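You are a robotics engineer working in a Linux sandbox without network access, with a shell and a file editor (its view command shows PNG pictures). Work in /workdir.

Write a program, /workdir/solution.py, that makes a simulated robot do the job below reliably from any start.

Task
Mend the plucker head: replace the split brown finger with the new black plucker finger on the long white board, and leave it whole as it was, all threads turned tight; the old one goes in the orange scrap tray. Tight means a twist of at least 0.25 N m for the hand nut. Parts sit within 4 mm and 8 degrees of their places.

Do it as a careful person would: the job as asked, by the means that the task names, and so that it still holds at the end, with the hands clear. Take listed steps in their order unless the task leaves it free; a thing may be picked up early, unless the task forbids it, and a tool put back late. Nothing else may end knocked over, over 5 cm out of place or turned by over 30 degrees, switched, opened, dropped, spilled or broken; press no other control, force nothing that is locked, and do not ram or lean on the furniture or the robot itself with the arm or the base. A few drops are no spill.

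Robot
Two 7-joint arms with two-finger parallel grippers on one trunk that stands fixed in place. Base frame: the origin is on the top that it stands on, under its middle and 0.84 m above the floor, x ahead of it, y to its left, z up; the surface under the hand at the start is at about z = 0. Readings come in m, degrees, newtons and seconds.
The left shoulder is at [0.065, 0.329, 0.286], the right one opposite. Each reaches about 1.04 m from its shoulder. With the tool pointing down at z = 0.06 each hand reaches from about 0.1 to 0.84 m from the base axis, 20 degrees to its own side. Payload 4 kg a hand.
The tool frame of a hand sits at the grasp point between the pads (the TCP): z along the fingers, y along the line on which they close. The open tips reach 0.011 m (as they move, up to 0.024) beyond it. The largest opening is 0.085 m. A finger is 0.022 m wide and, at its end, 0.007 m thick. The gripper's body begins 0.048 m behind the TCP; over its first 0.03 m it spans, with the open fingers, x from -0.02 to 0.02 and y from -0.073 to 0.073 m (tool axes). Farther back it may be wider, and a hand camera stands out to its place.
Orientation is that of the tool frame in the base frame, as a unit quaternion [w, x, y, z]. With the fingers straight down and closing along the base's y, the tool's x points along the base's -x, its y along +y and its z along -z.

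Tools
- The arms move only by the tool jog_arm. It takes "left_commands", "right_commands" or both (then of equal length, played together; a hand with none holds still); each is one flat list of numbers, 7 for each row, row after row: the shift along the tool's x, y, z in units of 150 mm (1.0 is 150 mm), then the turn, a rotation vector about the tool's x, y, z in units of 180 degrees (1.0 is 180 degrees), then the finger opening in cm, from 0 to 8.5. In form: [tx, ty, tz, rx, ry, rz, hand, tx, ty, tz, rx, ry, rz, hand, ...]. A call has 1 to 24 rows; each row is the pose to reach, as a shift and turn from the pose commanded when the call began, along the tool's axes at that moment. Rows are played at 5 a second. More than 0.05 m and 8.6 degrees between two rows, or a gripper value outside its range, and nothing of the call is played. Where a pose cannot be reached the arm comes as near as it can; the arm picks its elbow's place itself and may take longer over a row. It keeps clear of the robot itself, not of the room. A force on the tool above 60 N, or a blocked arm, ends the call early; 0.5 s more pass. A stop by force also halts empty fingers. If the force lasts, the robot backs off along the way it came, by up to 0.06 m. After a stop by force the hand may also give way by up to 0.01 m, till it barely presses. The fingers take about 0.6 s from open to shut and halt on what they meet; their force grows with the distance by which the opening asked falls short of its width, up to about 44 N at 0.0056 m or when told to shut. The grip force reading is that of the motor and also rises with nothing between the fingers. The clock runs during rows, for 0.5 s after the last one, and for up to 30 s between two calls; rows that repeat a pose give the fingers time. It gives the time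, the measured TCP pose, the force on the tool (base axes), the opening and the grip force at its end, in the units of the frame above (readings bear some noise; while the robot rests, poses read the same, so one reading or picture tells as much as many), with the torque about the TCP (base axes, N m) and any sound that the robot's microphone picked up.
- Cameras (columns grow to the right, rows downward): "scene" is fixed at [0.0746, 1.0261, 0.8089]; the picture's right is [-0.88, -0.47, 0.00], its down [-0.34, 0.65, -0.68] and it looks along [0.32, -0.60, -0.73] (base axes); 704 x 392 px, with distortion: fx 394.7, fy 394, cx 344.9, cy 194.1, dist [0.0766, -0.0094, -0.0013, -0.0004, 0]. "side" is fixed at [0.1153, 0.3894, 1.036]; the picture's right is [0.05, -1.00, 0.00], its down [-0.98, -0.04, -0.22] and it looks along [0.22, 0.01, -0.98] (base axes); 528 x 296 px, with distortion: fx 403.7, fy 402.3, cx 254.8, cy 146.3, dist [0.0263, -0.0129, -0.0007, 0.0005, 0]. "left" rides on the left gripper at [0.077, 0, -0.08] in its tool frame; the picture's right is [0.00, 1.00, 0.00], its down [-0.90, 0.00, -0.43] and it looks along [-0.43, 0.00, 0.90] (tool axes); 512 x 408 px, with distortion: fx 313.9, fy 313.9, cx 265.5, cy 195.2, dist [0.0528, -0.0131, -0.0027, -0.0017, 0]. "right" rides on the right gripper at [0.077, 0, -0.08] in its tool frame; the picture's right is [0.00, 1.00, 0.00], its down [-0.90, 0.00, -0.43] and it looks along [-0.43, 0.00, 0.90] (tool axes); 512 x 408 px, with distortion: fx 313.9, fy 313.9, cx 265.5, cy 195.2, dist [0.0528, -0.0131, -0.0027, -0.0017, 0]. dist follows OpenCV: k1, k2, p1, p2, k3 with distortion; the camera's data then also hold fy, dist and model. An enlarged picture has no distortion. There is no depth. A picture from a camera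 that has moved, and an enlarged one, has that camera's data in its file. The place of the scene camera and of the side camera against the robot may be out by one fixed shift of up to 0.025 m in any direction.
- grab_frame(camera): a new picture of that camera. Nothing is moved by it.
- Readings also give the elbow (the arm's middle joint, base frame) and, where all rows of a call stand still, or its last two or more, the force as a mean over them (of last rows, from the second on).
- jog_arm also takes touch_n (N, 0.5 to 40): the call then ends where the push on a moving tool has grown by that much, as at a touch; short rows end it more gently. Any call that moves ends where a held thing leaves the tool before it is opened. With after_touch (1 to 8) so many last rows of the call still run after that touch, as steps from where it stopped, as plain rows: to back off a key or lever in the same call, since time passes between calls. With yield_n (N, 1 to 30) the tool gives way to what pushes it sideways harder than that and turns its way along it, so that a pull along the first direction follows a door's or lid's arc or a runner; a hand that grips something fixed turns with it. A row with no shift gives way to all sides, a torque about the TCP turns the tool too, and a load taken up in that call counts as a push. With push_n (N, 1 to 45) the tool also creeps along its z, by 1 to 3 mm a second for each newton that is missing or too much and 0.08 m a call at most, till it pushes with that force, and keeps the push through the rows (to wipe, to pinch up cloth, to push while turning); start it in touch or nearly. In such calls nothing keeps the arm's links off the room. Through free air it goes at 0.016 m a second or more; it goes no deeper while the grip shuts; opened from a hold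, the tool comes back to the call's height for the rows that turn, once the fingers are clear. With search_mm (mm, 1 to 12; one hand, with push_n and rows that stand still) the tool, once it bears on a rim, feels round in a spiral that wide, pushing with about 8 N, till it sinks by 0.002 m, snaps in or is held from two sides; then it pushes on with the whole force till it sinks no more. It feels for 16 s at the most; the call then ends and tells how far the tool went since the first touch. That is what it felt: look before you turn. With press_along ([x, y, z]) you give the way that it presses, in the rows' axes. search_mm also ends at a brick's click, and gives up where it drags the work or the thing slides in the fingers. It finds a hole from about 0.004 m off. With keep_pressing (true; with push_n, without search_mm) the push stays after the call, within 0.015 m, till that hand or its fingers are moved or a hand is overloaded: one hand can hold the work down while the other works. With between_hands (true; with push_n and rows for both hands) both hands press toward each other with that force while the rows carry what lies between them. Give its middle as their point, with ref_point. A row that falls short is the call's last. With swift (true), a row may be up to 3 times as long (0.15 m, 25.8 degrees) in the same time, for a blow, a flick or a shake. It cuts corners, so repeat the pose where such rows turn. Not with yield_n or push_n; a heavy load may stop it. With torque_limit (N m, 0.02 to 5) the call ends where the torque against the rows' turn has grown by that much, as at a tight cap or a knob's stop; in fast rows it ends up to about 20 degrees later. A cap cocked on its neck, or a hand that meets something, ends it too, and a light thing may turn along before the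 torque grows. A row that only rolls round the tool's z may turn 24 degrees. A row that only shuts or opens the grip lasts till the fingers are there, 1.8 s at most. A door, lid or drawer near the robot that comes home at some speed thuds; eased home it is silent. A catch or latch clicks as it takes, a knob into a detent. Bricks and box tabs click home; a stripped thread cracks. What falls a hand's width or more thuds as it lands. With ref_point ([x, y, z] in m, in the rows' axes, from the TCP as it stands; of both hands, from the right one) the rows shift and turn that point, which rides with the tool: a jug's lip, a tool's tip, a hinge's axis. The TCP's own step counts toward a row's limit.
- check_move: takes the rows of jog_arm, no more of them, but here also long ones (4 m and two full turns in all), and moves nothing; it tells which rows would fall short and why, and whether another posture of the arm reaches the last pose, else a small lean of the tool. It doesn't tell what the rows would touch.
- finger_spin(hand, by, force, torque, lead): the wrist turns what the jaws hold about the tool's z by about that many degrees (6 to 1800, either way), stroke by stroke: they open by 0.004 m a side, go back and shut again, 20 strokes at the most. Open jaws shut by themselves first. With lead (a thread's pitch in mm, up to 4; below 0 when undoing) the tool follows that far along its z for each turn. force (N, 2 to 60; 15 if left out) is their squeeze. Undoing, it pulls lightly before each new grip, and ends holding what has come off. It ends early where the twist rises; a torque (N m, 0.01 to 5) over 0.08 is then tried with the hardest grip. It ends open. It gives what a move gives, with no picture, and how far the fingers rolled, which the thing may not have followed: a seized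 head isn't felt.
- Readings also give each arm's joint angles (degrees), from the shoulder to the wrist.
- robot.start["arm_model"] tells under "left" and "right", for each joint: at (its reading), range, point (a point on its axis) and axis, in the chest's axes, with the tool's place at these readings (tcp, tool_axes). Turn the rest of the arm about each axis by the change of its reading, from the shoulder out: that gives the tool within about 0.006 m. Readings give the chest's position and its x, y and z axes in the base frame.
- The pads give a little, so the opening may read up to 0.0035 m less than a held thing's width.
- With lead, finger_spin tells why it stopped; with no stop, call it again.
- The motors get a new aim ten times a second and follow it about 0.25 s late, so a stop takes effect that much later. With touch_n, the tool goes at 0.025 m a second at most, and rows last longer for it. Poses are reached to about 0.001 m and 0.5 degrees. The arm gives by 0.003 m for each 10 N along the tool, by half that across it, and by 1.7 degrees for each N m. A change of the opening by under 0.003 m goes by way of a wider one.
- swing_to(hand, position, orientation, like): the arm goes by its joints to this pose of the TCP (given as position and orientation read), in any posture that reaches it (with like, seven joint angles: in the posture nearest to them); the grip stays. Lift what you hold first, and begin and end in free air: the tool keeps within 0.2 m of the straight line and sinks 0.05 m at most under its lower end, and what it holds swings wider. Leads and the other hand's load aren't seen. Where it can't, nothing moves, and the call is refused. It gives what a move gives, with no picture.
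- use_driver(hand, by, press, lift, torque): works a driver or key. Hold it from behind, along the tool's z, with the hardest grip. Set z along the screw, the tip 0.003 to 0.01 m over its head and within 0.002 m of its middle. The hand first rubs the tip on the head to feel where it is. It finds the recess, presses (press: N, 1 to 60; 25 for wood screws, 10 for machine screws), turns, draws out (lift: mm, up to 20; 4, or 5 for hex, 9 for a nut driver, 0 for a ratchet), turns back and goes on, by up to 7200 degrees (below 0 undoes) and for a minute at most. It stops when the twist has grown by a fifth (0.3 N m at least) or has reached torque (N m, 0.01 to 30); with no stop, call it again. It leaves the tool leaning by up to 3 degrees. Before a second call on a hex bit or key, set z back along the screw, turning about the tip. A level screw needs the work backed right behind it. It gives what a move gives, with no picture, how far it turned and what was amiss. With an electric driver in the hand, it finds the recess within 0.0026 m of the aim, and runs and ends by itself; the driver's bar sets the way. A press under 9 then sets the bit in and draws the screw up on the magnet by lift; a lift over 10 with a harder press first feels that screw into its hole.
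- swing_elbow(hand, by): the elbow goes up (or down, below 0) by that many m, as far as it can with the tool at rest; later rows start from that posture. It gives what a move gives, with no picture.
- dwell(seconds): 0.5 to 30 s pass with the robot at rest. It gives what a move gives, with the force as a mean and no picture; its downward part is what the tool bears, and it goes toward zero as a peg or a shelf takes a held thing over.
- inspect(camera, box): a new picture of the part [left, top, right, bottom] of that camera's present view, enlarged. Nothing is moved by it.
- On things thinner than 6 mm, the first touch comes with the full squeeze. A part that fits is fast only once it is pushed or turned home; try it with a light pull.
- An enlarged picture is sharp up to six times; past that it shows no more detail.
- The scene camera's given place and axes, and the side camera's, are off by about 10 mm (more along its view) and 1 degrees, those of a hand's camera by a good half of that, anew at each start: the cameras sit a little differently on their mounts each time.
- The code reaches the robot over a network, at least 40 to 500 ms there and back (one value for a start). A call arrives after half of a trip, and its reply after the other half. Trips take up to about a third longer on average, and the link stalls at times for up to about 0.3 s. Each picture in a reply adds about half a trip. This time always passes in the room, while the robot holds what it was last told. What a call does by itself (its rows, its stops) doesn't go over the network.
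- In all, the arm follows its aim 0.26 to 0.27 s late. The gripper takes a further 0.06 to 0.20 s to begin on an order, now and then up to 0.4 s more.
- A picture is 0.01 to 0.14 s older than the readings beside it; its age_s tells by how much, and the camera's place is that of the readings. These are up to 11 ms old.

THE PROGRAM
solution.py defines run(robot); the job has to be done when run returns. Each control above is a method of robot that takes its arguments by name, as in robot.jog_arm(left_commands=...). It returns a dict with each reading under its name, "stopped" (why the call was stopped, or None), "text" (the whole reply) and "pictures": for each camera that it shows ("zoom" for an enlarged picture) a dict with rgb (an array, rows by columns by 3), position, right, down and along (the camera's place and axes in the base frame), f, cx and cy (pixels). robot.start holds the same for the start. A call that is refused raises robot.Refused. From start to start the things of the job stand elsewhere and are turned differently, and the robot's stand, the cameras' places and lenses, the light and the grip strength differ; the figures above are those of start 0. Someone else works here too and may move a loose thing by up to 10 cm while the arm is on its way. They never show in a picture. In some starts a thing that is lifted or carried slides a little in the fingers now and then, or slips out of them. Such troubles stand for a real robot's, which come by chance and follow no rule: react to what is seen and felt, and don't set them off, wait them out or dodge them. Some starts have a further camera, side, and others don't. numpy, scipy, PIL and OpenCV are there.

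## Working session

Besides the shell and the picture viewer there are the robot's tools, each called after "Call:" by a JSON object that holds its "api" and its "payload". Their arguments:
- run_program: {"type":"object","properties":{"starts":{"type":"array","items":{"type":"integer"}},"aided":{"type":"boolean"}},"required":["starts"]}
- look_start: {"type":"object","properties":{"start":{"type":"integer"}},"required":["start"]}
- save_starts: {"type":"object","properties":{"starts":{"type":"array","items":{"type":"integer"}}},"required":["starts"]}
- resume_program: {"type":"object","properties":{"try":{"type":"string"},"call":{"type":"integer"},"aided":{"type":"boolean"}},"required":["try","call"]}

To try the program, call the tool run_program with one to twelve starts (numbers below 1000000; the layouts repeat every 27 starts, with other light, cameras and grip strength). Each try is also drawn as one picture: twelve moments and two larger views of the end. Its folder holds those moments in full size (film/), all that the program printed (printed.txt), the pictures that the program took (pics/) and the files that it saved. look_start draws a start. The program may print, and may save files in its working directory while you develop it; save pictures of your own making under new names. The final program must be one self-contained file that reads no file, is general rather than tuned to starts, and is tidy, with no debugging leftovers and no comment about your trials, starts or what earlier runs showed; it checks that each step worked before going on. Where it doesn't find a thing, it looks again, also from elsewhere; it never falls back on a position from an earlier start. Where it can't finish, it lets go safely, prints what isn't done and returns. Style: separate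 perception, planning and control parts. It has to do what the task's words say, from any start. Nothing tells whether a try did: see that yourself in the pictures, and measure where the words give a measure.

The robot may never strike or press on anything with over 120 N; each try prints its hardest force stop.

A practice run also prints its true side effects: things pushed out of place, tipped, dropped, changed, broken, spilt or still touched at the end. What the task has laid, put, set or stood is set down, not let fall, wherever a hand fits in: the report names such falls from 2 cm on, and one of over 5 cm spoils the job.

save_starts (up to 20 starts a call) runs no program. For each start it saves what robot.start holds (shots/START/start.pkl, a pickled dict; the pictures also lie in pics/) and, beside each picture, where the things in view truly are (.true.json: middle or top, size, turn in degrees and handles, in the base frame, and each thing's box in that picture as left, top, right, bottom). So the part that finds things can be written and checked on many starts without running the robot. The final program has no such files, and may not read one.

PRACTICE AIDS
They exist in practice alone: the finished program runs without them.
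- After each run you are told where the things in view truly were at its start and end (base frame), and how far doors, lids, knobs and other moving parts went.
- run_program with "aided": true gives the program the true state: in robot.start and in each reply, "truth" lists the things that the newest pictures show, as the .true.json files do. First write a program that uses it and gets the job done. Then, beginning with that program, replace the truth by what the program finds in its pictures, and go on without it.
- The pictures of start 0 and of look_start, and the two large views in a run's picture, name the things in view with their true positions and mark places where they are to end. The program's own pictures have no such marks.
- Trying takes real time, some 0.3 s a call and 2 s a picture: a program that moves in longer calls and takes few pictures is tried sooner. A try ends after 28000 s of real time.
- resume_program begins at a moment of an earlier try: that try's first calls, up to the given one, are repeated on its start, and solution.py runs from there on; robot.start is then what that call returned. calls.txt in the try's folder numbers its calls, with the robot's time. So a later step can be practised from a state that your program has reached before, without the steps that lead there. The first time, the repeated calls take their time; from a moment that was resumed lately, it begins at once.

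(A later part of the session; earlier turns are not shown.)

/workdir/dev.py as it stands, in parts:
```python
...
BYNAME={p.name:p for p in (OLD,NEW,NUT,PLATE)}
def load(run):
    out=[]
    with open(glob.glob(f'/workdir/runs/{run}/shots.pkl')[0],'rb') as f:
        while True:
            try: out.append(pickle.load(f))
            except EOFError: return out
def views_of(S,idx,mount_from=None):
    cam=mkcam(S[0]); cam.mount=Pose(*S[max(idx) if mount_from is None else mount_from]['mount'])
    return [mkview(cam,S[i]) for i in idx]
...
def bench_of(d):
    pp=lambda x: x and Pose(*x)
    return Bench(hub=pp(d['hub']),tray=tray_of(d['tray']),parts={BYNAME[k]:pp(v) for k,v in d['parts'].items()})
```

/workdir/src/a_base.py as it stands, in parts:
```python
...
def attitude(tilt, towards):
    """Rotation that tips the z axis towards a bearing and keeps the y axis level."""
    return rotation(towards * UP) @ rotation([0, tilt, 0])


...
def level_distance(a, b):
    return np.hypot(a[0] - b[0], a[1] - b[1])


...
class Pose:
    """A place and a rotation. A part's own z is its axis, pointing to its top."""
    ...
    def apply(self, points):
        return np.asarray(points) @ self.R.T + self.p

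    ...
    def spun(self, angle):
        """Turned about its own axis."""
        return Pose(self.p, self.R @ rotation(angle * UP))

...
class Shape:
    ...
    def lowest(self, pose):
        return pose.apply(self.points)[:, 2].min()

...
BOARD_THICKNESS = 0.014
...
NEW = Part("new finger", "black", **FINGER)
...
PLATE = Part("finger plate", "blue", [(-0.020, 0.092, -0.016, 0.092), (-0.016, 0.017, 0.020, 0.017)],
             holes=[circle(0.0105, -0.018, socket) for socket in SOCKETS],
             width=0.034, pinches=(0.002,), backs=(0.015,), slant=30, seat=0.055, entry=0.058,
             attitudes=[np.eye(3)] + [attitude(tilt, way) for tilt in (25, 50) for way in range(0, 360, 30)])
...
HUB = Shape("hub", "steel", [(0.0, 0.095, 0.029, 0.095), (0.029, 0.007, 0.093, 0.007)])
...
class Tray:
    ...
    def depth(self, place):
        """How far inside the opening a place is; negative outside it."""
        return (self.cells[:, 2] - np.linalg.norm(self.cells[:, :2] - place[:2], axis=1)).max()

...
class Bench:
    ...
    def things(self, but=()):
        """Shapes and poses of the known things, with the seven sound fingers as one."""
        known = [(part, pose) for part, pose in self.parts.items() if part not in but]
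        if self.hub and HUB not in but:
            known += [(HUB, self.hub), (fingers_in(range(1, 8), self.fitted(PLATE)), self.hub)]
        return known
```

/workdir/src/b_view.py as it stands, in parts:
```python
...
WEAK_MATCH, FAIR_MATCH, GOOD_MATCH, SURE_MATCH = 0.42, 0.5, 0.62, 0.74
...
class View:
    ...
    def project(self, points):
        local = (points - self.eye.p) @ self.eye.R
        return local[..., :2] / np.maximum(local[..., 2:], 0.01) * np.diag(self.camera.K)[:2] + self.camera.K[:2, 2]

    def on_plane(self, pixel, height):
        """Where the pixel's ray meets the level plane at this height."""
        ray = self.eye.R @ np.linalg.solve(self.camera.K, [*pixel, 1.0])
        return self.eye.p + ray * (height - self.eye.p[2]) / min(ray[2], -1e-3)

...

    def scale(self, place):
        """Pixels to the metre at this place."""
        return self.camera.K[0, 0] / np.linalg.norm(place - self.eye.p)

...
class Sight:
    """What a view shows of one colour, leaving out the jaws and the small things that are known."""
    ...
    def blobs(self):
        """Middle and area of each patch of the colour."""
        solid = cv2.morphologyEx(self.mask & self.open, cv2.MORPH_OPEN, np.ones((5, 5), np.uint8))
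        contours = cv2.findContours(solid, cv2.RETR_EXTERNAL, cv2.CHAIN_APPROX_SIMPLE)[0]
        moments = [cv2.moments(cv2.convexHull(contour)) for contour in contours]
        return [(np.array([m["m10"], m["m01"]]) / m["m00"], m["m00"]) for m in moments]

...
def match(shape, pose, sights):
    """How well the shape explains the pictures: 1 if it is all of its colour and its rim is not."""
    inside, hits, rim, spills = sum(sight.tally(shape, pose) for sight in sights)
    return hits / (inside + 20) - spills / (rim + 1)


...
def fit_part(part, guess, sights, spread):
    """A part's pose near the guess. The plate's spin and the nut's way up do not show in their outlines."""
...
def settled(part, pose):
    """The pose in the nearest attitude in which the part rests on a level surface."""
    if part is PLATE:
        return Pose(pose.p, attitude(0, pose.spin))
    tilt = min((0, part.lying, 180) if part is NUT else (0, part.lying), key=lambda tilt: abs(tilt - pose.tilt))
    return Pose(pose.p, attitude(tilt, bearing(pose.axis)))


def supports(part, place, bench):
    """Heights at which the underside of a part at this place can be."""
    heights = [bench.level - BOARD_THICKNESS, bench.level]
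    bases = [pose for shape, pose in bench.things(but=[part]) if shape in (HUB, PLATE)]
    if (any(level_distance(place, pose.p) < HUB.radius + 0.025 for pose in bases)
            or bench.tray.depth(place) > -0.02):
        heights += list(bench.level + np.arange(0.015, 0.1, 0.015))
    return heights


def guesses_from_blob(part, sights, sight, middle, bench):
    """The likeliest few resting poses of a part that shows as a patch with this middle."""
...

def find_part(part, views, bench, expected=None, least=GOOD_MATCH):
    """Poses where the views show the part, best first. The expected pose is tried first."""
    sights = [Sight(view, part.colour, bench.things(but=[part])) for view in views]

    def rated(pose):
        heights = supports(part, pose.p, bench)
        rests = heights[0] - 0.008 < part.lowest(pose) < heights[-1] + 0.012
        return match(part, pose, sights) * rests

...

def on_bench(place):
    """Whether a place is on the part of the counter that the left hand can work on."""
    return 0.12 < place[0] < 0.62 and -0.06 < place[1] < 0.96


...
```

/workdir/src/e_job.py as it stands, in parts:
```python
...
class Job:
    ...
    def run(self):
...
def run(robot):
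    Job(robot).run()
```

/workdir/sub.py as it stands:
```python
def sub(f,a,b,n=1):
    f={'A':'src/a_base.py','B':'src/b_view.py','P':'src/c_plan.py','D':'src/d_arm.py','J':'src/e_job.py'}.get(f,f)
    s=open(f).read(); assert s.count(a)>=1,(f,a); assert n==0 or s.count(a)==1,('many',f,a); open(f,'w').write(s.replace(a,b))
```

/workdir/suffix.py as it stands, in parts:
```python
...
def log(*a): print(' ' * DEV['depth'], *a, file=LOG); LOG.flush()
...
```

View /workdir/tmp/a.png

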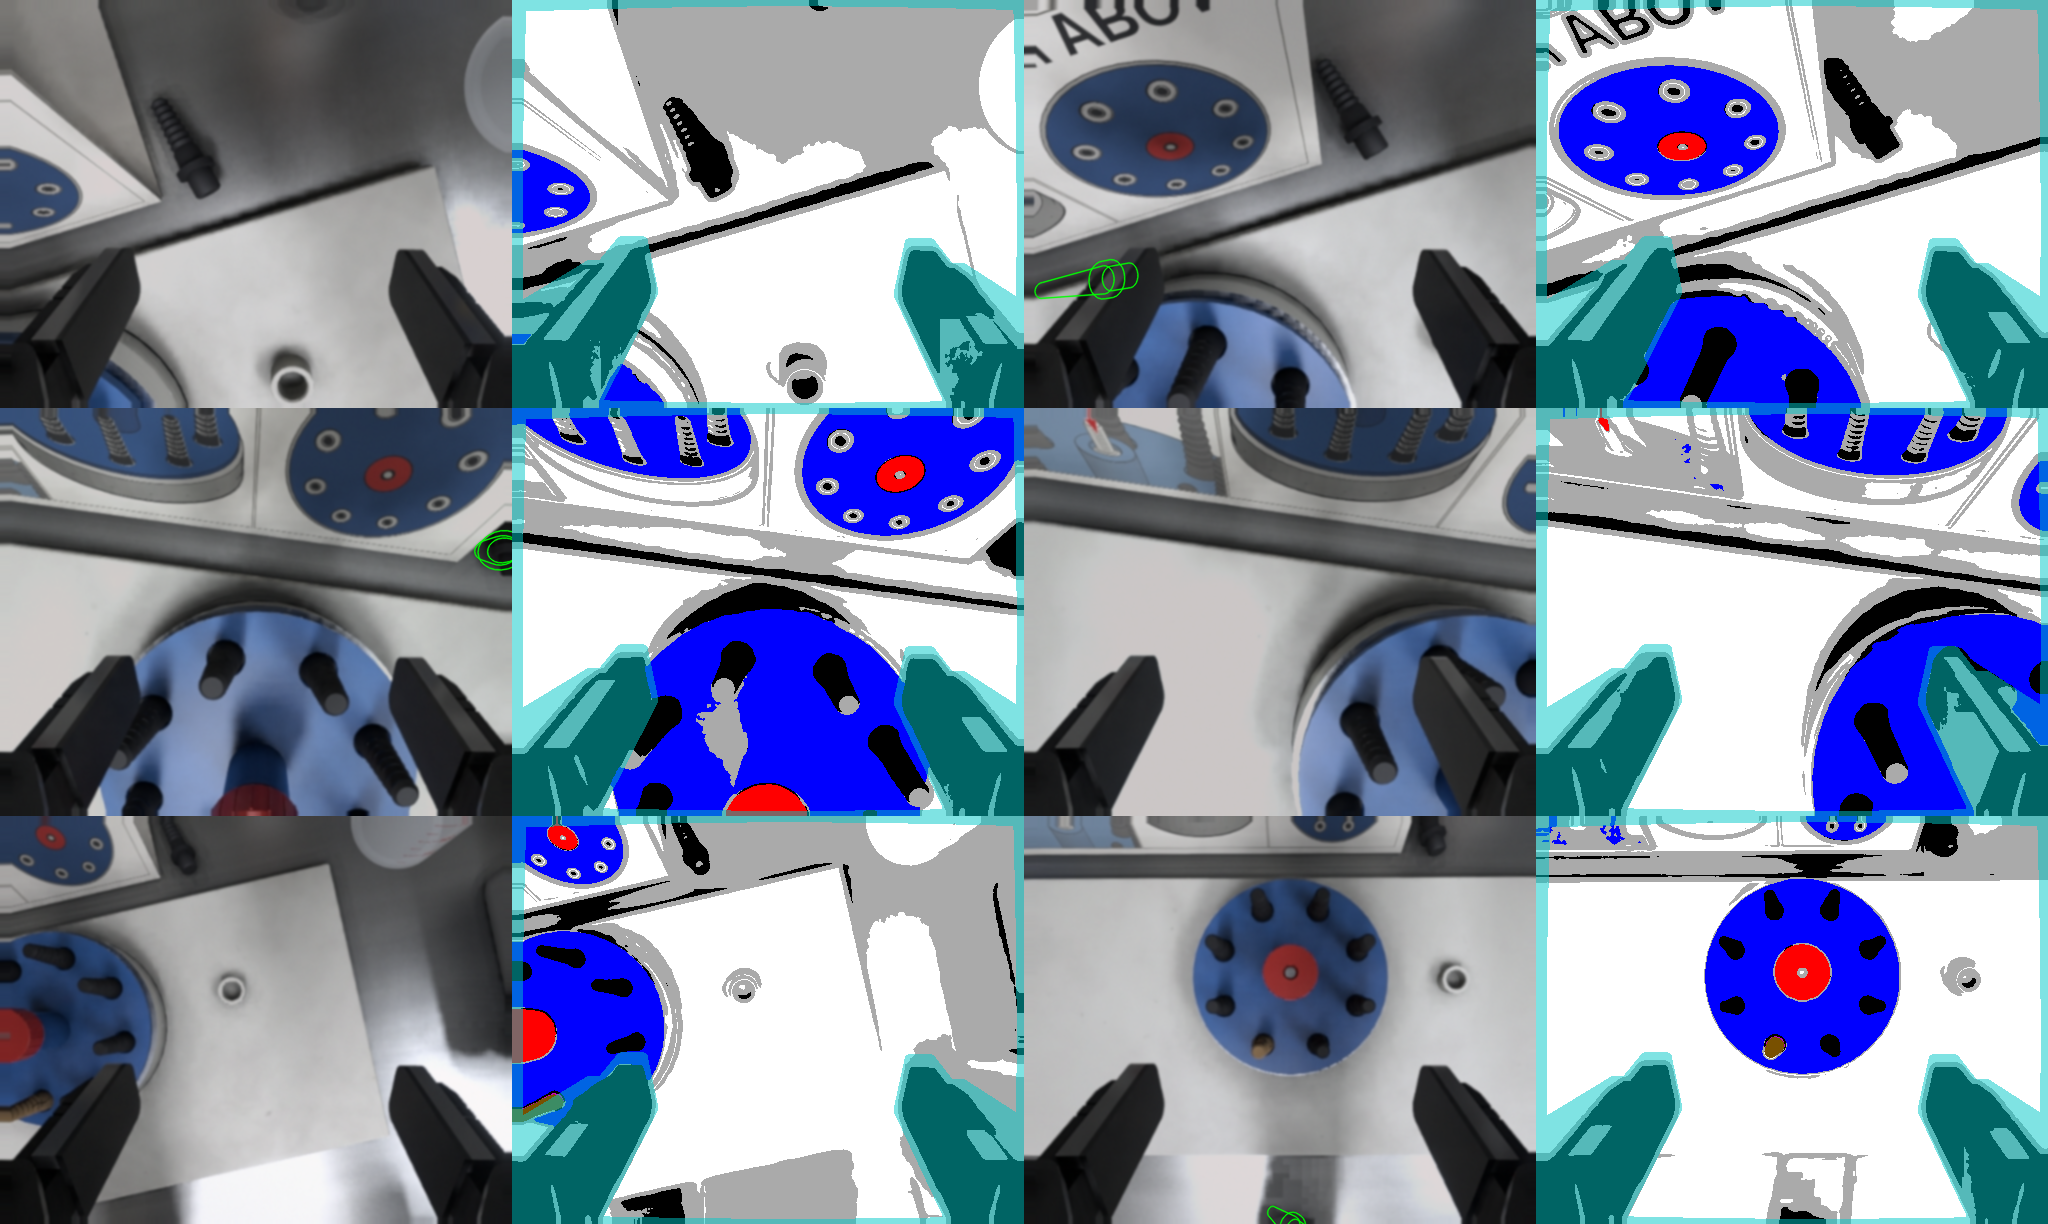

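```bash
cd /workdir && nproc && free -g | head -2 && ls -d runs/*/ | while read d; do [ -f $d/shots.pkl ] && echo -n "$(basename $d) "; done; echo; cp -r src old/src_031; cat sub.py
```

```text
2
               total        used        free      shared  buff/cache   available
Mem:               3           0           3           0           0           3
015_start0 015_start1 015_start11 015_start19 015_start25 015_start7 016_start0 016_start1 016_start11 016_start19 016_start25 016_start7 017_start27 017_start28 017_start32 017_start34 017_start38 017_start41 017_start44 017_start45 017_start46 017_start49 017_start52 017_start53 019_start56 019_start57 019_start58 019_start60 019_start62 019_start63 019_start64 019_start65 019_start66 019_start67 019_start72 019_start76 028_start119 028_start126 028_start146 028_start153 028_start90 028_start91 028_start92 028_start93 028_start94 028_start95 028_start96 028_start97 030_start119 031_start173 031_start180 031_start200 031_start207 031_start227 031_start234 031_start254 031_start261 031_start281 031_start288 031_start308 031_start315 fake fake_1 fake_10 fake_11 fake_12 fake_13 fake_14 fake_15 fake_16 fake_17 fake_18 fake_19 fake_2 fake_20 fake_21 fake_22 fake_23 fake_24 fake_25 fake_26 fake_27 fake_28 fake_29 fake_3 fake_30 fake_31 fake_32 fake_33 fake_34 fake_35 fake_36 fake_37 fake_38 fake_39 fake_4 fake_40 fake_41 fake_42 fake_43 fake_44 fake_45 fake_46 fake_47 fake_48 fake_49 fake_5 fake_50 fake_51 fake_52 fake_53 fake_54 fake_55 fake_56 fake_57 fake_58 fake_59 fake_6 fake_60 fake_61 fake_62 fake_63 fake_64 fake_65 fake_66 fake_67 fake_68 fake_69 fake_7 fake_70 fake_71 fake_72 fake_73 fake_74 fake_75 fake_76 fake_77 fake_78 fake_79 fake_8 fake_80 fake_9 
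def sub(f,a,b,n=1):
    f={'A':'src/a_base.py','B':'src/b_view.py','P':'src/c_plan.py','D':'src/d_arm.py','J':'src/e_job.py'}.get(f,f)
    s=open(f).read(); assert s.count(a)>=1,(f,a); assert n==0 or s.count(a)==1,('many',f,a); open(f,'w').write(s.replace(a,b))
```

```bash
cd /workdir && python3 - <<'E'
from sub import sub
s=open('src/b_view.py').read()
a=s.index('def find_part('); b=s.index('def on_bench(')
new='''def rated_fit(part, guess, sights, bench):
    """Score and pose of the part near the guess. It is taken to lean only if that fits clearly better."""
    def rated(pose):
        heights = supports(part, pose.p, bench)
        rests = heights[0] - 0.008 < part.lowest(pose) < heights[-1] + 0.012
        in_sight = max(sight.view.share_in_sight(pose.apply(part.points)) for sight in sights)
        return match(part, pose, sights) * rests * min(in_sight / 0.75, 1)

    level = fit_part(part, settled(part, guess), sights, [0.01, 0.01, 0.01, 0, 0, 10])
    leaning = fit_part(part, guess, sights, [0.01, 0.01, 0.01, 15, 15, 15])
    doubt = 0.07 if can_lean(leaning.p, part, bench) else 0.22
    return max((rated(level), level), (rated(leaning) - doubt, leaning), key=lambda pair: pair[0])


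def find_part(part, views, bench, expected=None, least=GOOD_MATCH):
    """Poses where the views show the part, best first. Near the expected pose a fair match is enough."""
    sights = [Sight(view, part.colour, bench.things(but=[part])) for view in views]
    found = [rated_fit(part, expected, sights, bench)] if expected else []

    def search(wanted, bar):
        for sight in sights:
            for middle, area in sight.blobs():
                place = sight.view.on_plane(middle, bench.level + 0.03)
                size = area / (np.pi * (part.radius * sight.view.scale(place)) ** 2)
                known = any(score > SURE_MATCH and level_distance(place, pose.p) < 0.02 for score, pose in found)
                if 0.3 < size < 5 and wanted(place) and not known:
                    found.extend(rated_fit(part, guess, sights, bench)
                                 for guess in guesses_from_blob(part, sights, sight, middle, bench))
        poses = []
        for score, pose in sorted(found, key=lambda pair: -pair[0]):
            if score > bar and all(level_distance(pose.p, other.p) > 0.03 for other in poses):
                poses.append(pose)
        return poses

    def near(place):
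        return expected is not None and level_distance(place, expected.p) < 0.05

    if found and found[0][0] > SURE_MATCH:
        return [found[0][1]]
    return search(near, FAIR_MATCH) or search(lambda place: on_bench(place) and not near(place), least)


'''
s=s[:a]+new+s[b:]
open('src/b_view.py','w').write(s)
sub('B','''def supports(part, place, bench):
    """Heights at which the underside of a part at this place can be."""
    heights = [bench.level - BOARD_THICKNESS, bench.level]
    bases = [pose for shape, pose in bench.things(but=[part]) if shape in (HUB, PLATE)]
    if (any(level_distance(place, pose.p) < HUB.radius + 0.025 for pose in bases)
            or bench.tray.depth(place) > -0.02):
        heights += list(bench.level + np.arange(0.015, 0.1, 0.015))
    return heights
''','''def can_lean(place, part, bench):
    """Whether there is something known at this place for a part to lie on or lean against."""
    bases = [pose for shape, pose in bench.things(but=[part]) if shape in (HUB, PLATE)]
    return any(level_distance(place, pose.p) < HUB.radius + 0.025 for pose in bases) or bench.tray.depth(place) > -0.02


def supports(part, place, bench):
    """Heights at which the underside of a part at this place can be."""
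    return bench.level + np.r_[-BOARD_THICKNESS, np.arange(0, 0.1, 0.015) if can_lean(place, part, bench) else 0]
''')
sub('B','''    def scale(self, place):''','''    def share_in_sight(self, points):
        """The share of the points that are in the picture and not behind the jaws."""
        return map_coordinates(self.open, self.project(points).T[::-1], order=0).mean()

    def scale(self, place):''')
E
cat > tmp/ev.py <<'E'
# replay the logged find_part calls: ev.py out run...
exec(open('dev.py').read())
import re,ast
from multiprocessing import Pool
def pose_of_txt(t):
    m=re.match(r'<\[([^\]]*)\] t([\d.]+)>(-?\d+) s(-?\d+)>',t); p=np.array(m[1].split(),float)/1000
    P=Pose(p,attitude(float(m[2]),float(m[3])))
    return P.spun(float(m[4])-P.spin) if float(m[2])<20 else P
def job(run):
    S=load(run); L=open(f'runs/{run}/log.txt').read().split('\n'); out=[]
    for i,l in enumerate(L):
        m=re.match(r'\s*= find_part (.*?) \[(v[^\]]*)\] (<[^s]*s-?\d+> )?([\d.]+ )?-> (.*) \(',l)
        if not m: continue
        part=BYNAME[m[1]]
        if os.environ.get('ONLY') and part.name not in os.environ['ONLY']: continue
        idx=[int(x) for x in re.findall(r'v(\d+)',m[2])]
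        n=re.search(r'\.\.(\d+)',m[2])
        if n: idx=list(range(idx[0],idx[0]+int(n[1])))
        if os.environ.get('CLOSE') and not m[3]: continue
        last=max(int(x) for x in re.findall(r'LOOK (\d+)',' '.join(L[:i])))
        d=S[min(last+1,len(S)-1)] if S[last]['tray'] is None or S[last]['hub'] is None else S[last]
        b=bench_of(d); V=views_of(S,idx,mount_from=min(last+1,len(S)-1))
        if d is not S[last] : b.parts.pop(NEW,None)
        exp=m[3] and pose_of_txt(m[3]); t=time.time()
        f=find_part(part,V,b,exp,float(m[4] or 0.62)); t=time.time()-t
        tr=ast.literal_eval(re.search(r'TRUE (.*) match',L[i+1])[1])
        sg=[Sight(v,part.colour,b.things(but=[part])) for v in V]
        def desc(p):
            e=min([(level_distance(p.p,c[0])*1000,p.tilt-c[1]) for c in tr],default=(-1,0))
            return f'(e{e[0]:.0f} dt{e[1]:.0f} m{match(part,p,sg):.2f})'
        old=[pose_of_txt(x) for x in re.findall(r'<[^s]*s-?\d+>',m[5])]
        out.append(f'{run} {part.name} v{idx[0]} {"close" if exp else "wide "} true_t{tr and tr[0][1]} old {" ".join(map(desc,old))} | new {" ".join(map(desc,f[:3]))} {t:.1f}s')
    return out
if __name__=='__main__':
    with Pool(2) as P, open(sys.argv[1],'w') as F:
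        for o in P.imap(job,sys.argv[2:]): print('\n'.join(o),file=F,flush=True)
E
export OMP_NUM_THREADS=1 OPENBLAS_NUM_THREADS=1; time ONLY='new finger' timeout 570 python3 tmp/ev.py tmp/ev1.txt 031_start315 031_start281 031_start288 031_start180; cat tmp/ev1.txt
```

```text
031_start315 new finger v0 wide  true_t98 old (e0 dt0 m0.81) | new (e0 dt0 m0.81) 3.7s
031_start315 new finger v9 close true_t98 old (e1 dt0 m0.76) | new (e1 dt0 m0.76) 0.3s
031_start315 new finger v11 close true_t98 old (e1 dt0 m0.76) | new (e0 dt0 m0.77) 0.2s
031_start315 new finger v22 close true_t98 old (e0 dt0 m0.64) | new (e0 dt0 m0.64) 1.9s
031_start315 new finger v24 close true_t98 old (e2 dt-16 m0.72) | new (e1 dt0 m0.62) 1.7s
031_start315 new finger v35 close true_t98 old (e1 dt0 m0.80) | new (e1 dt0 m0.79) 1.4s
031_start315 new finger v37 close true_t98 old (e1 dt0 m0.70) | new (e1 dt0 m0.70) 2.1s
031_start315 new finger v39 close true_t98 old (e1 dt0 m0.68) | new (e1 dt0 m0.69) 2.6s
031_start315 new finger v50 close true_t98 old (e0 dt0 m0.64) | new (e0 dt0 m0.63) 2.2s
031_start315 new finger v52 close true_t98 old (e1 dt0 m0.63) | new (e1 dt0 m0.64) 2.8s
031_start315 new finger v63 close true_t0 old (e1 dt0 m0.78) | new (e1 dt0 m0.78) 0.2s
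031_start281 new finger v0 wide  true_t98 old (e1 dt0 m0.83) | new (e1 dt0 m0.83) 9.1s
031_start281 new finger v9 close true_t98 old (e0 dt0 m0.71) | new (e0 dt0 m0.71) 2.6s
031_start281 new finger v11 close true_t98 old (e1 dt0 m0.73) | new (e1 dt0 m0.73) 1.8s
031_start281 new finger v22 close true_t98 old (e2 dt-15 m0.73) | new (e0 dt0 m0.66) 1.6s
031_start281 new finger v24 close true_t98 old (e2 dt-16 m0.74) | new (e1 dt0 m0.67) 1.8s
031_start281 new finger v35 close true_t98 old (e1 dt0 m0.80) | new (e1 dt0 m0.80) 0.9s
031_start281 new finger v37 close true_t98 old (e1 dt0 m0.72) | new (e1 dt0 m0.72) 2.1s
031_start281 new finger v39 close true_t98 old (e1 dt0 m0.71) (e165 dt0 m0.63) | new (e0 dt0 m0.72) 2.6s
031_start281 new finger v50 close true_t98 old (e1 dt0 m0.83) | new (e1 dt0 m0.83) 0.2s
031_start281 new finger v52 close true_t98 old (e1 dt0 m0.83) | new (e1 dt0 m0.83) 0.2s
031_start281 new finger v63 close true_t0 old (e1 dt0 m0.79) | new (e0 dt0 m0.79) 0.2s
031_start288 new finger v0 wide  true_t98 old (e0 dt0 m0.78) | new (e0 dt0 m0.78) 7.8s
031_start288 new finger v9 close true_t98 old (e0 dt0 m0.73) | new (e0 dt0 m0.71) 1.6s
031_start288 new finger v11 close true_t98 old (e0 dt0 m0.69) | new (e0 dt0 m0.70) 2.2s
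031_start288 new finger v22 close true_t98 old  | new (e1 dt0 m0.60) 1.9s
031_start288 new finger v16 wide  true_t98 old (e0 dt0 m0.83) (e289 dt52 m0.81) | new (e1 dt0 m0.82) 18.3s
031_start288 new finger v24 close true_t98 old  | new (e1 dt0 m0.60) 2.1s
031_start288 new finger v32 close true_t98 old (e207 dt0 m0.68) | new (e1 dt0 m0.62) 2.0s
031_start288 new finger v34 close true_t98 old (e4 dt0 m0.72) | new (e4 dt0 m0.72) 9.8s
031_start288 new finger v26 wide  true_t98 old (e1 dt0 m0.84) (e286 dt-52 m0.81) | new (e1 dt0 m0.84) 17.5s
031_start288 new finger v36 close true_t98 old  | new (e1 dt0 m0.60) 2.4s
031_start288 new finger v38 close true_t98 old  | new  2.1s
031_start288 new finger v40 wide  true_t98 old (e1 dt0 m0.79) | new (e1 dt0 m0.79) 17.7s
031_start288 new finger v45 close true_t98 old (e3 dt-20 m0.69) | new (e1 dt0 m0.60) 1.9s
031_start288 new finger v47 close true_t98 old (e3 dt-20 m0.73) | new (e1 dt0 m0.63) 1.9s
031_start288 new finger v58 close true_t98 old (e0 dt0 m0.73) | new (e0 dt0 m0.73) 2.0s
031_start288 new finger v60 close true_t98 old  | new (e1 dt0 m0.62) 1.8s
031_start288 new finger v52 wide  true_t98 old (e0 dt0 m0.74) | new (e0 dt0 m0.74) 11.2s
031_start288 new finger v62 close true_t98 old  | new (e1 dt0 m0.61) 2.2s
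031_start288 new finger v64 wide  true_t98 old (e1 dt0 m0.65) | new (e1 dt0 m0.66) 23.9s
031_start288 new finger v69 close true_t98 old  | new (e1 dt0 m0.62) 1.9s
031_start288 new finger v71 wide  true_t98 old (e1 dt0 m0.73) | new (e1 dt0 m0.73) 17.5s
031_start288 new finger v79 close true_t98 old  | new (e1 dt0 m0.61) 1.6s
031_start288 new finger v81 close true_t98 old (e0 dt0 m0.62) | new (e0 dt0 m0.61) 2.0s
031_start288 new finger v83 close true_t98 old  | new (e0 dt0 m0.62) 1.7s
031_start288 new finger v85 wide  true_t98 old (e1 dt0 m0.76) | new (e1 dt0 m0.76) 11.7s
031_start288 new finger v89 close true_t98 old  | new (e0 dt0 m0.61) 2.7s
031_start288 new finger v91 wide  true_t98 old (e1 dt0 m0.65) | new (e1 dt0 m0.65) 24.6s
031_start288 new finger v96 close true_t98 old (e1 dt0 m0.62) | new (e1 dt0 m0.63) 2.6s
031_start288 new finger v107 close true_t98 old (e1 dt0 m0.70) (e160 dt0 m0.63) | new (e0 dt0 m0.70) 2.1s
031_start288 new finger v109 close true_t98 old (e0 dt0 m0.71) (e175 dt0 m0.63) | new (e0 dt0 m0.70) 1.8s
031_start288 new finger v120 close true_t0 old (e0 dt0 m0.75) | new (e0 dt0 m0.75) 0.1s
031_start180 new finger v0 wide  true_t98 old (e1 dt0 m0.76) (e445 dt51 m0.76) | new (e1 dt0 m0.75) 8.2s
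031_start180 new finger v9 close true_t98 old (e0 dt0 m0.67) (e219 dt0 m0.66) | new (e0 dt0 m0.68) 2.3s
031_start180 new finger v11 close true_t98 old (e216 dt0 m0.88) (e0 dt0 m0.68) | new (e0 dt0 m0.69) 1.9s
031_start180 new finger v13 close true_t98 old (e28 dt-54 m0.82) | new  4.1s
031_start180 new finger v15 wide  true_t98 old (e0 dt0 m0.78) | new (e0 dt0 m0.78) 9.0s
031_start180 new finger v19 close true_t98 old (e215 dt0 m0.67) (e0 dt0 m0.67) | new (e0 dt0 m0.67) 2.1s
031_start180 new finger v21 close true_t98 old (e34 dt-53 m0.86) | new  3.0s
031_start180 new finger v23 wide  true_t98 old  | new  14.3s
031_start180 new finger v28 wide  true_t98 old (e0 dt0 m0.70) (e801 dt0 m0.63) | new (e0 dt0 m0.70) (e801 dt0 m0.63) 14.1s
031_start180 new finger v36 close true_t98 old (e252 dt0 m0.74) (e0 dt0 m0.68) | new (e0 dt0 m0.68) 2.1s
031_start180 new finger v38 close true_t98 old  | new  2.2s
031_start180 new finger v40 close true_t98 old  | new  2.0s
031_start180 new finger v42 close true_t98 old  | new  2.7s
031_start180 new finger v44 wide  true_t98 old (e1 dt0 m0.78) | new (e1 dt0 m0.78) 7.3s
031_start180 new finger v48 close true_t98 old (e219 dt0 m0.74) (e0 dt0 m0.71) | new (e0 dt0 m0.72) 1.6s
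031_start180 new finger v50 close true_t98 old (e19 dt34 m0.78) | new  2.5s
031_start180 new finger v52 wide  true_t98 old  | new  13.0s
031_start180 new finger v57 wide  true_t98 old (e0 dt0 m0.71) | new (e0 dt0 m0.71) 21.0s
031_start180 new finger v65 close true_t98 old (e0 dt0 m0.68) | new (e0 dt0 m0.68) 2.4s
031_start180 new finger v74 close true_t98 old (e0 dt0 m0.68) (e217 dt0 m0.64) | new (e0 dt0 m0.68) 3.0s
031_start180 new finger v85 close true_t98 old (e0 dt0 m0.60) | new (e0 dt0 m0.62) 2.4s
031_start180 new finger v87 close true_t98 old  | new (e0 dt0 m0.61) 2.2s
031_start180 new finger v89 wide  true_t98 old (e1 dt0 m0.82) | new (e1 dt0 m0.81) 18.9s
031_start180 new finger v93 close true_t98 old (e0 dt0 m0.64) | new (e0 dt0 m0.64) 4.6s
031_start180 new finger v104 close true_t98 old (e0 dt0 m0.76) | new (e0 dt0 m0.77) 0.5s
031_start180 new finger v106 close true_t98 old (e1 dt0 m0.79) | new (e1 dt0 m0.79) 0.6s
031_start180 new finger v117 close true_t0 old (e1 dt0 m0.77) | new (e1 dt0 m0.77) 0.4s
real	3m48.882s
user	6m40.559s
sys	0m1.023s
```

```bash
cd /workdir && export OMP_NUM_THREADS=1 OPENBLAS_NUM_THREADS=1; time CLOSE=1 timeout 570 python3 tmp/ev.py tmp/ev2.txt 028_start90 028_start91 028_start92 028_start93 028_start94 028_start95 028_start96 028_start97 028_start119 028_start126 028_start146 028_start153; wc -l tmp/ev2.txt; python3 - <<'E'
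import re
for l in open('/workdir/tmp/ev2.txt'):
    o,n=l.split(' old ')[1].split('|')
    a=re.search(r'e(-?\d+) dt(-?\d+) m([\d.]+)',o); b=re.search(r'e(-?\d+) dt(-?\d+) m([\d.]+)',n)
    if bool(a)!=bool(b) or (b and (int(b[1])>3 or abs(int(b[2]))>4 or float(b[3])<0.66)): print(l.strip())
E
```

```text
293 tmp/ev2.txt
028_start92 new finger v11 close true_t98 old (e36 dt-54 m0.82) | new  2.0s
028_start92 new finger v34 close true_t98 old  | new (e194 dt0 m0.55) 0.6s
028_start92 new finger v40 close true_t98 old  | new (e196 dt0 m0.54) 0.5s
028_start92 new finger v57 close true_t98 old  | new (e194 dt0 m0.55) 0.5s
028_start92 new finger v72 close true_t98 old (e0 dt0 m0.62) | new (e0 dt0 m0.63) 1.8s
028_start92 new finger v81 close true_t98 old (e207 dt0 m0.64) (e1 dt0 m0.63) | new (e1 dt0 m0.63) 2.0s
028_start92 new finger v83 close true_t98 old  | new (e213 dt0 m0.55) 0.5s
028_start92 new finger v85 close true_t98 old  | new (e0 dt0 m0.61) 1.9s
028_start92 new finger v92 close true_t98 old  | new (e1 dt0 m0.61) 2.0s
028_start92 new finger v102 close true_t98 old  | new (e0 dt0 m0.61) 2.0s
028_start92 new finger v106 close true_t98 old (e212 dt0 m0.56) | new (e212 dt0 m0.56) 0.5s
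028_start92 new finger v108 close true_t98 old (e23 dt11 m0.68) | new  4.1s
028_start126 new finger v43 close true_t98 old (e1 dt0 m0.65) | new (e1 dt0 m0.65) 2.7s
028_start126 new finger v45 close true_t98 old (e1 dt0 m0.62) | new (e1 dt0 m0.63) 2.9s
028_start126 new finger v54 close true_t98 old  | new (e4 dt0 m0.53) 2.5s
028_start126 new finger v56 close true_t98 old (e1 dt0 m0.63) | new (e1 dt0 m0.63) 3.1s
028_start126 new finger v58 close true_t98 old (e1 dt0 m0.62) | new (e1 dt0 m0.62) 2.3s
028_start146 new finger v51 close true_t98 old  | new (e1 dt0 m0.60) 2.7s
028_start146 new finger v53 close true_t98 old  | new (e1 dt0 m0.61) 2.2s
028_start146 new finger v61 close true_t98 old (e2 dt0 m0.63) | new (e2 dt0 m0.63) 3.8s
028_start146 new finger v63 close true_t98 old  | new (e1 dt0 m0.60) 2.6s
028_start146 new finger v69 close true_t98 old (e2 dt0 m0.64) | new (e2 dt0 m0.64) 2.9s
028_start146 new finger v79 close true_t98 old (e1 dt0 m0.65) | new (e1 dt0 m0.64) 2.2s
real	2m21.667s
user	4m22.585s
sys	0m2.582s
```

```bash
cd /workdir && for s in 55 59 74; do echo == $s; tail -3 tmp/fk/*$s* | cut -c1-250; grep 'find_tray\|find_part split' runs/fake_$s/log.txt | tail -6 | cut -c1-200; done; cat tmp/f5.py tmp/batch.sh
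```

```text
== 55
Putting the hand nut in its place.
The plucker head is mended.
RESULT 55 18 {'ok': False, 't': 972, 'calls': 316, 'pics': 144, 'warn': []} 86
  = find_tray [v101, v102, v103 ..4] 0.0142 -> tray [339.9 767.9] 62 (0.1s)
   = find_part split finger [v107, v108] <[325.3 620.2  26.5] t98.0>151 s-29> 0.6200 -> [<[319.1 675.8  24.6] t98.0>178 s-2>] (1.7s)
   = find_part split finger [v109, v110] <[319.1 675.8  24.6] t98.0>178 s-2> 0.6200 -> [<[319.1 675.8  24.6] t98.0>178 s-2>] (0.2s)
  = find_tray [v116, v117, v118 ..4] 0.0142 -> tray [339.9 767.9] 62 (0.0s)
  = find_tray [v127, v128, v129 ..4] 0.0142 -> tray [339.9 767.9] 62 (0.0s)
  = find_tray [v138, v139, v140 ..4] 0.0142 -> tray [339.9 767.9] 62 (0.0s)
== 59
Putting the hand nut in its place.
The plucker head is mended.
RESULT 59 25 {'ok': False, 't': 875, 'calls': 272, 'pics': 125, 'warn': []} 72
   = find_part split finger [v65, v66] <[330.5 676.9  24.6] t98.0>172 s-8> 0.6200 -> [<[330.6 676.9  24.7] t98.0>172 s-8>] (0.1s)
  = find_tray [v72, v73, v74 ..4] 0.0142 -> tray [339.9 765. ] 62 (0.0s)
  = find_tray [v82, v83, v84 ..4] 0.0142 -> tray [339.9 765. ] 62 (0.0s)
  = find_tray [v95, v96, v97 ..4] 0.0142 -> tray [339.9 765. ] 62 (0.0s)
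  = find_tray [v108, v109, v110 ..4] 0.0142 -> tray [339.9 765. ] 62 (0.0s)
  = find_tray [v119, v120, v121 ..4] 0.0142 -> tray [339.9 765. ] 62 (0.0s)
== 74
Setback: there is no way to take hold of the split finger.
Not done: the split finger is not in the tray; the new finger is not fitted; the plate is not on; the nut is not tight.
RESULT 74 3 {'ok': False, 't': 502, 'calls': 166, 'pics': 86, 'warn': []} 177
  = find_tray [v62, v63, v64 ..4] 0.0143 -> tray [340.  767.1] 62 (0.1s)
  = find_part split finger [v68, v69] <[321.4 672.1  24.8] t98.0>-170 s10> 0.6200 -> [<[321.5 672.   24.7] t98.0>-170 s10>] (0.1s)
  = find_tray [v70, v71, v72 ..4] 0.0143 -> tray [340.  767.1] 62 (0.1s)
  = find_part split finger [v76, v77] <[321.5 672.   24.7] t98.0>-170 s10> 0.6200 -> [<[321.4 672.1  24.8] t98.0>-170 s10>] (0.2s)
  = find_tray [v78, v79, v80 ..4] 0.0143 -> tray [340.  767.1] 62 (0.0s)
  = find_part split finger [v84, v85] <[321.4 672.1  24.8] t98.0>-170 s10> 0.6200 -> [<[321.5 672.   24.7] t98.0>-170 s10>] (0.1s)
# random drops in the fake: f5.py seed ...
exec(open('dev.py').read()); exec(open('fake.py').read())
import os,io,contextlib
seed=int(sys.argv[1]); os.makedirs(f'runs/fake_{seed}',exist_ok=True); os.chdir(f'runs/fake_{seed}'); exec(open('/workdir/suffix.py').read()); os.chdir('/workdir')
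L={0:(.299,.186),1:(.477,.182),3:(.414,.153),5:(.429,.091),7:(.229,.341),9:(.286,.132),14:(.451,.205),17:(.455,.112),19:(.417,.468),20:(.247,.202),22:(.218,.397),25:(.219,.318),26:(.273,.454),11:(.537,.167),18:(.538,.183)}
rng=np.random.default_rng(seed); k=rng.choice(list(L)); DEV_SETBACKS=14
sp=NEW.resting(np.r_[L[k],0],attitude(98,0)) if k in (11,18) else Pose(np.r_[L[k],.049])
st=dict(part=None,left=0,n=0,drops=0)
def hook(s):
    if s.held is not st['part']: st.update(part=s.held,n=0,left=rng.uniform(0.02,0.3) if s.held and rng.random()<0.6 and st['drops']<4 else 9)
    if s.held and not (s.held is NUT and s.turns>0) and not s.world.fitted(s.held,above=s.held.entry):
        p=s.tool.p
        if 'p' in st and st['n']: st['left']-=np.linalg.norm(p-st['p'])
        st['p']=p; st['n']+=1
        if st['left']<0: print('   (at',s.world.parts[s.held].p*1000,')'); s.drop(vel=s.vel); st['drops']+=1; return True
r=Fake(k,sp,hook); t=time.time(); run(r); print('RESULT',seed,k,r.verdict(),round(time.time()-t))
#!/bin/bash
cd /workdir; rm -rf tmp/snap; mkdir -p tmp/snap; cp -r src tmp/snap/
seq $1 $2 | SRC=/workdir/tmp/snap/src OMP_NUM_THREADS=1 xargs -P 2 -I{} sh -c 'python3 tmp/f5.py {} > tmp/fk/{}.txt 2>&1'
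```

```bash
cd /workdir && export OMP_NUM_THREADS=1 OPENBLAS_NUM_THREADS=1; time ONLY='new finger' timeout 570 python3 tmp/ev.py tmp/ev3.txt 028_start92 028_start126 028_start146 028_start153 028_start119; grep wide tmp/ev3.txt; grep start92 tmp/ev3.txt
```

```text
028_start92 new finger v0 wide  true_t98 old (e1 dt0 m0.84) | new (e1 dt0 m0.84) 10.8s
028_start92 new finger v13 wide  true_t98 old (e2 dt0 m0.69) | new (e2 dt0 m0.69) 9.4s
028_start92 new finger v26 wide  true_t98 old (e0 dt0 m0.79) (e292 dt51 m0.82) | new (e0 dt0 m0.79) 12.4s
028_start92 new finger v42 wide  true_t98 old (e0 dt0 m0.82) (e291 dt54 m0.82) | new (e0 dt0 m0.82) 9.2s
028_start92 new finger v49 wide  true_t98 old (e1 dt0 m0.81) (e289 dt54 m0.80) | new (e1 dt0 m0.81) 9.9s
028_start92 new finger v75 wide  true_t98 old (e0 dt0 m0.85) (e303 dt-58 m0.86) | new (e0 dt0 m0.85) 9.8s
028_start92 new finger v87 wide  true_t98 old (e2 dt0 m0.85) | new (e2 dt0 m0.85) 14.2s
028_start92 new finger v94 wide  true_t98 old (e0 dt0 m0.77) (e359 dt0 m0.68) | new (e0 dt0 m0.77) (e359 dt0 m0.68) 29.3s
028_start126 new finger v0 wide  true_t98 old (e1 dt0 m0.80) | new (e1 dt0 m0.80) 7.6s
028_start126 new finger v48 wide  true_t98 old (e1 dt0 m0.77) (e319 dt45 m0.83) | new (e1 dt0 m0.78) 10.9s
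028_start146 new finger v0 wide  true_t98 old (e2 dt0 m0.79) | new (e2 dt0 m0.79) 10.1s
028_start146 new finger v28 wide  true_t98 old (e1 dt0 m0.75) | new (e1 dt0 m0.75) 7.4s
028_start146 new finger v43 wide  true_t98 old (e1 dt0 m0.79) (e313 dt-53 m0.79) | new (e1 dt0 m0.80) 10.9s
028_start146 new finger v65 wide  true_t98 old (e1 dt0 m0.79) | new (e1 dt0 m0.79) 7.0s
028_start153 new finger v0 wide  true_t98 old (e1 dt0 m0.78) (e445 dt-51 m0.84) | new (e1 dt0 m0.78) 8.3s
028_start153 new finger v16 wide  true_t98 old (e1 dt0 m0.84) (e258 dt-48 m0.78) (e422 dt0 m0.66) | new (e1 dt0 m0.84) (e422 dt0 m0.66) 14.9s
028_start119 new finger v0 wide  true_t98 old (e0 dt0 m0.82) (e452 dt-54 m0.84) | new (e0 dt0 m0.82) 9.7s
028_start92 new finger v0 wide  true_t98 old (e1 dt0 m0.84) | new (e1 dt0 m0.84) 10.8s
028_start92 new finger v9 close true_t98 old (e244 dt0 m0.75) (e0 dt0 m0.67) | new (e0 dt0 m0.67) 3.4s
028_start92 new finger v11 close true_t98 old (e36 dt-54 m0.82) | new  2.8s
028_start92 new finger v13 wide  true_t98 old (e2 dt0 m0.69) | new (e2 dt0 m0.69) 9.4s
028_start92 new finger v18 close true_t98 old (e1 dt0 m0.69) | new (e1 dt0 m0.70) 1.7s
028_start92 new finger v20 close true_t98 old (e1 dt0 m0.68) | new (e1 dt0 m0.68) 1.2s
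028_start92 new finger v32 close true_t98 old (e188 dt0 m0.68) (e0 dt0 m0.67) | new (e0 dt0 m0.67) 1.8s
028_start92 new finger v34 close true_t98 old  | new (e194 dt0 m0.55) 0.3s
028_start92 new finger v26 wide  true_t98 old (e0 dt0 m0.79) (e292 dt51 m0.82) | new (e0 dt0 m0.79) 12.4s
028_start92 new finger v36 close true_t98 old (e0 dt0 m0.66) | new (e0 dt0 m0.66) 2.7s
028_start92 new finger v38 close true_t98 old (e191 dt0 m0.66) (e0 dt0 m0.65) | new (e0 dt0 m0.66) 2.8s
028_start92 new finger v40 close true_t98 old  | new (e196 dt0 m0.54) 0.5s
028_start92 new finger v42 wide  true_t98 old (e0 dt0 m0.82) (e291 dt54 m0.82) | new (e0 dt0 m0.82) 9.2s
028_start92 new finger v46 close true_t98 old (e1 dt0 m0.67) | new (e1 dt0 m0.67) 2.0s
028_start92 new finger v55 close true_t98 old (e190 dt0 m0.69) (e1 dt0 m0.68) | new (e1 dt0 m0.68) 1.6s
028_start92 new finger v57 close true_t98 old  | new (e194 dt0 m0.55) 0.5s
028_start92 new finger v49 wide  true_t98 old (e1 dt0 m0.81) (e289 dt54 m0.80) | new (e1 dt0 m0.81) 9.9s
028_start92 new finger v59 close true_t98 old (e1 dt0 m0.69) (e188 dt0 m0.66) | new (e1 dt0 m0.68) 2.1s
028_start92 new finger v61 close true_t98 old (e0 dt0 m0.68) (e188 dt0 m0.67) | new (e0 dt0 m0.67) 2.4s
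028_start92 new finger v70 close true_t98 old (e0 dt0 m0.68) (e197 dt0 m0.68) | new (e0 dt0 m0.68) 2.5s
028_start92 new finger v72 close true_t98 old (e0 dt0 m0.62) | new (e0 dt0 m0.63) 2.2s
028_start92 new finger v81 close true_t98 old (e207 dt0 m0.64) (e1 dt0 m0.63) | new (e1 dt0 m0.63) 1.7s
028_start92 new finger v83 close true_t98 old  | new (e213 dt0 m0.55) 0.4s
028_start92 new finger v75 wide  true_t98 old (e0 dt0 m0.85) (e303 dt-58 m0.86) | new (e0 dt0 m0.85) 9.8s
028_start92 new finger v85 close true_t98 old  | new (e0 dt0 m0.61) 1.5s
028_start92 new finger v87 wide  true_t98 old (e2 dt0 m0.85) | new (e2 dt0 m0.85) 14.2s
028_start92 new finger v92 close true_t98 old  | new (e1 dt0 m0.61) 1.8s
028_start92 new finger v94 wide  true_t98 old (e0 dt0 m0.77) (e359 dt0 m0.68) | new (e0 dt0 m0.77) (e359 dt0 m0.68) 29.3s
028_start92 new finger v102 close true_t98 old  | new (e0 dt0 m0.61) 1.9s
028_start92 new finger v104 close true_t98 old  | new  2.1s
028_start92 new finger v106 close true_t98 old (e212 dt0 m0.56) | new (e212 dt0 m0.56) 0.6s
028_start92 new finger v108 close true_t98 old (e23 dt11 m0.68) | new  3.1s
028_start92 new finger v110 close true_t98 old (e1 dt0 m0.66) | new (e1 dt0 m0.66) 1.9s
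028_start92 new finger v121 close true_t98 old (e0 dt0 m0.71) | new (e0 dt0 m0.71) 1.5s
028_start92 new finger v123 close true_t98 old (e0 dt0 m0.83) | new (e0 dt0 m0.84) 0.2s
028_start92 new finger v134 close true_t0 old (e0 dt0 m0.85) | new (e0 dt0 m0.85) 0.1s
028_start92 new finger v169 close true_t0 old (e0 dt0 m0.83) | new (e0 dt0 m0.84) 0.2s
028_start92 new finger v178 close true_t0 old (e0 dt0 m0.83) | new (e0 dt0 m0.84) 0.1s
028_start92 new finger v191 close true_t0 old (e0 dt0 m0.83) | new (e0 dt0 m0.83) 0.4s
real	3m4.961s
user	5m39.468s
sys	0m1.005s
```

```bash
cd /workdir && grep -n 'room' src/*.py | cut -c1-170 && grep -n -i 'tray' fake.py | cut -c1-220
```

```text
src/a_base.py:288:    room: np.ndarray = None     # rows of x, y and the distance from there to anything but bare board
src/a_base.py:324:    def note_room(self, room):
src/a_base.py:325:        """Take in a new measure of the room. Round a loose plate, which hides the board, the old one stands."""
src/a_base.py:327:            hidden = np.linalg.norm(room[:, :2] - self.parts[PLATE].p[:2], axis=1) < 2 * PLATE.radius
src/a_base.py:328:            room[hidden] = self.room[hidden]
src/a_base.py:329:        self.room = room
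src/a_base.py:333:        low, board = points[points[:, 2] < 0.16, :2], self.room[self.room[:, 2] > 0.01, :2]
src/b_view.py:391:def measure_room(views, level):
src/c_plan.py:24:        return NEW, ASIDE    # stand it up while there is still room on the board
src/c_plan.py:85:    """Points on the hand and on what it holds, in the tool frame. A held part is given room to slide."""
src/c_plan.py:89:        self.headroom = 0.035 if part else 0.018
src/c_plan.py:198:        return [raised(stance, rise_needed(pose_of(stance).apply(body.points), obstacles, 0.018, body.headroom))
src/c_plan.py:273:        rows = self.bench.room[np.linalg.norm(self.bench.room[:, :2] - self.bench.hub.p[:2], axis=1) < 0.3]
src/c_plan.py:279:        """Free places to stand a part on, the best first. The roomiest is kept for the plate."""
src/c_plan.py:280:        places, apart, room = self.free_places(part)
src/c_plan.py:284:            usable &= (apart > part.radius + 0.006) & (room > 0.7 * part.radius)
src/c_plan.py:287:                kept = places[np.argmax(room * usable)]
src/c_plan.py:288:                room = np.minimum(room, np.linalg.norm(places - kept, axis=1) - PLATE.radius)
src/c_plan.py:289:            usable &= room > 0.03
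src/c_plan.py:290:        merit = room.clip(0, part.radius + 0.04) - 0.1 * np.linalg.norm(places - self.bench.hub.p, axis=1)
src/c_plan.py:306:        """Poses on its side on the bare board, the roomiest first."""
src/c_plan.py:309:        places, _, room = self.free_places(part)
src/c_plan.py:311:                 for spot in spread_out(places[room > 0.022], room[room > 0.022], 0.028)]
src/c_plan.py:312:        gaps = room[cKDTree(places).query([pose.apply(part.points) for pose in poses])[1]].min(1) if poses else []
src/e_job.py:213:        bench.note_room(measure_room(views, bench.level))
3:TRAY_SIZE=np.array([0.164,0.124])
46:def fall(part,pose,statics,tray,vel=np.zeros(6)):
48:    b+=f'<body {xmlpose(tray)}><geom type="box" size=".082 .062 .002" pos="0 0 .002"/>'+''.join(f'<geom type="box" size=".002 .062 .017" pos="{k*.08} 0 .017"/><geom type="box" size=".082 .002 .017" pos="0 {k*.06} .017
64:        s.vel=np.zeros(3); s.world=Bench(hub=Pose(np.array([.37,.33,.014]),attitude(0,157.5)),tray=Pose(np.array([.34,.77,.014]),attitude(0,90)))
72:        q=np.abs(s.world.tray.inverse().apply(pts)[:,:2])-TRAY_SIZE/2; m=q.max(1)
77:        for p in r: s.world.parts[p]=fall(p,s.world.parts[p].nudged(np.r_[0,0,.001,0,0,0]),s.statics(),s.world.tray)
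109:                s.world.parts[p]=new=fall(p,pose,s.statics(),s.world.tray)
123:        s.world.parts[p]=pose=pose or fall(p,s.world.parts[p],s.statics(),s.world.tray,np.r_[vel+s.rng.normal(0,.03,3),s.rng.normal(0,2 if p is not PLATE else .3,3)])
177:        fill(s.world.tray.apply([(a*.082,b*.062,z) for a in(-1,1) for b in(-1,1) for z in (0,.034)]),(205,100,48))
202:        w=s.world; return dict(ok=bool((np.abs(w.tray.inverse().apply(w.parts[OLD].p))<[.08,.06,.045]).all() and w.fitted(NEW) and w.fitted(PLATE) and w.fitted(NUT) and s.turns==6),t=round(s.t),calls=s.calls,pics=s.p
```

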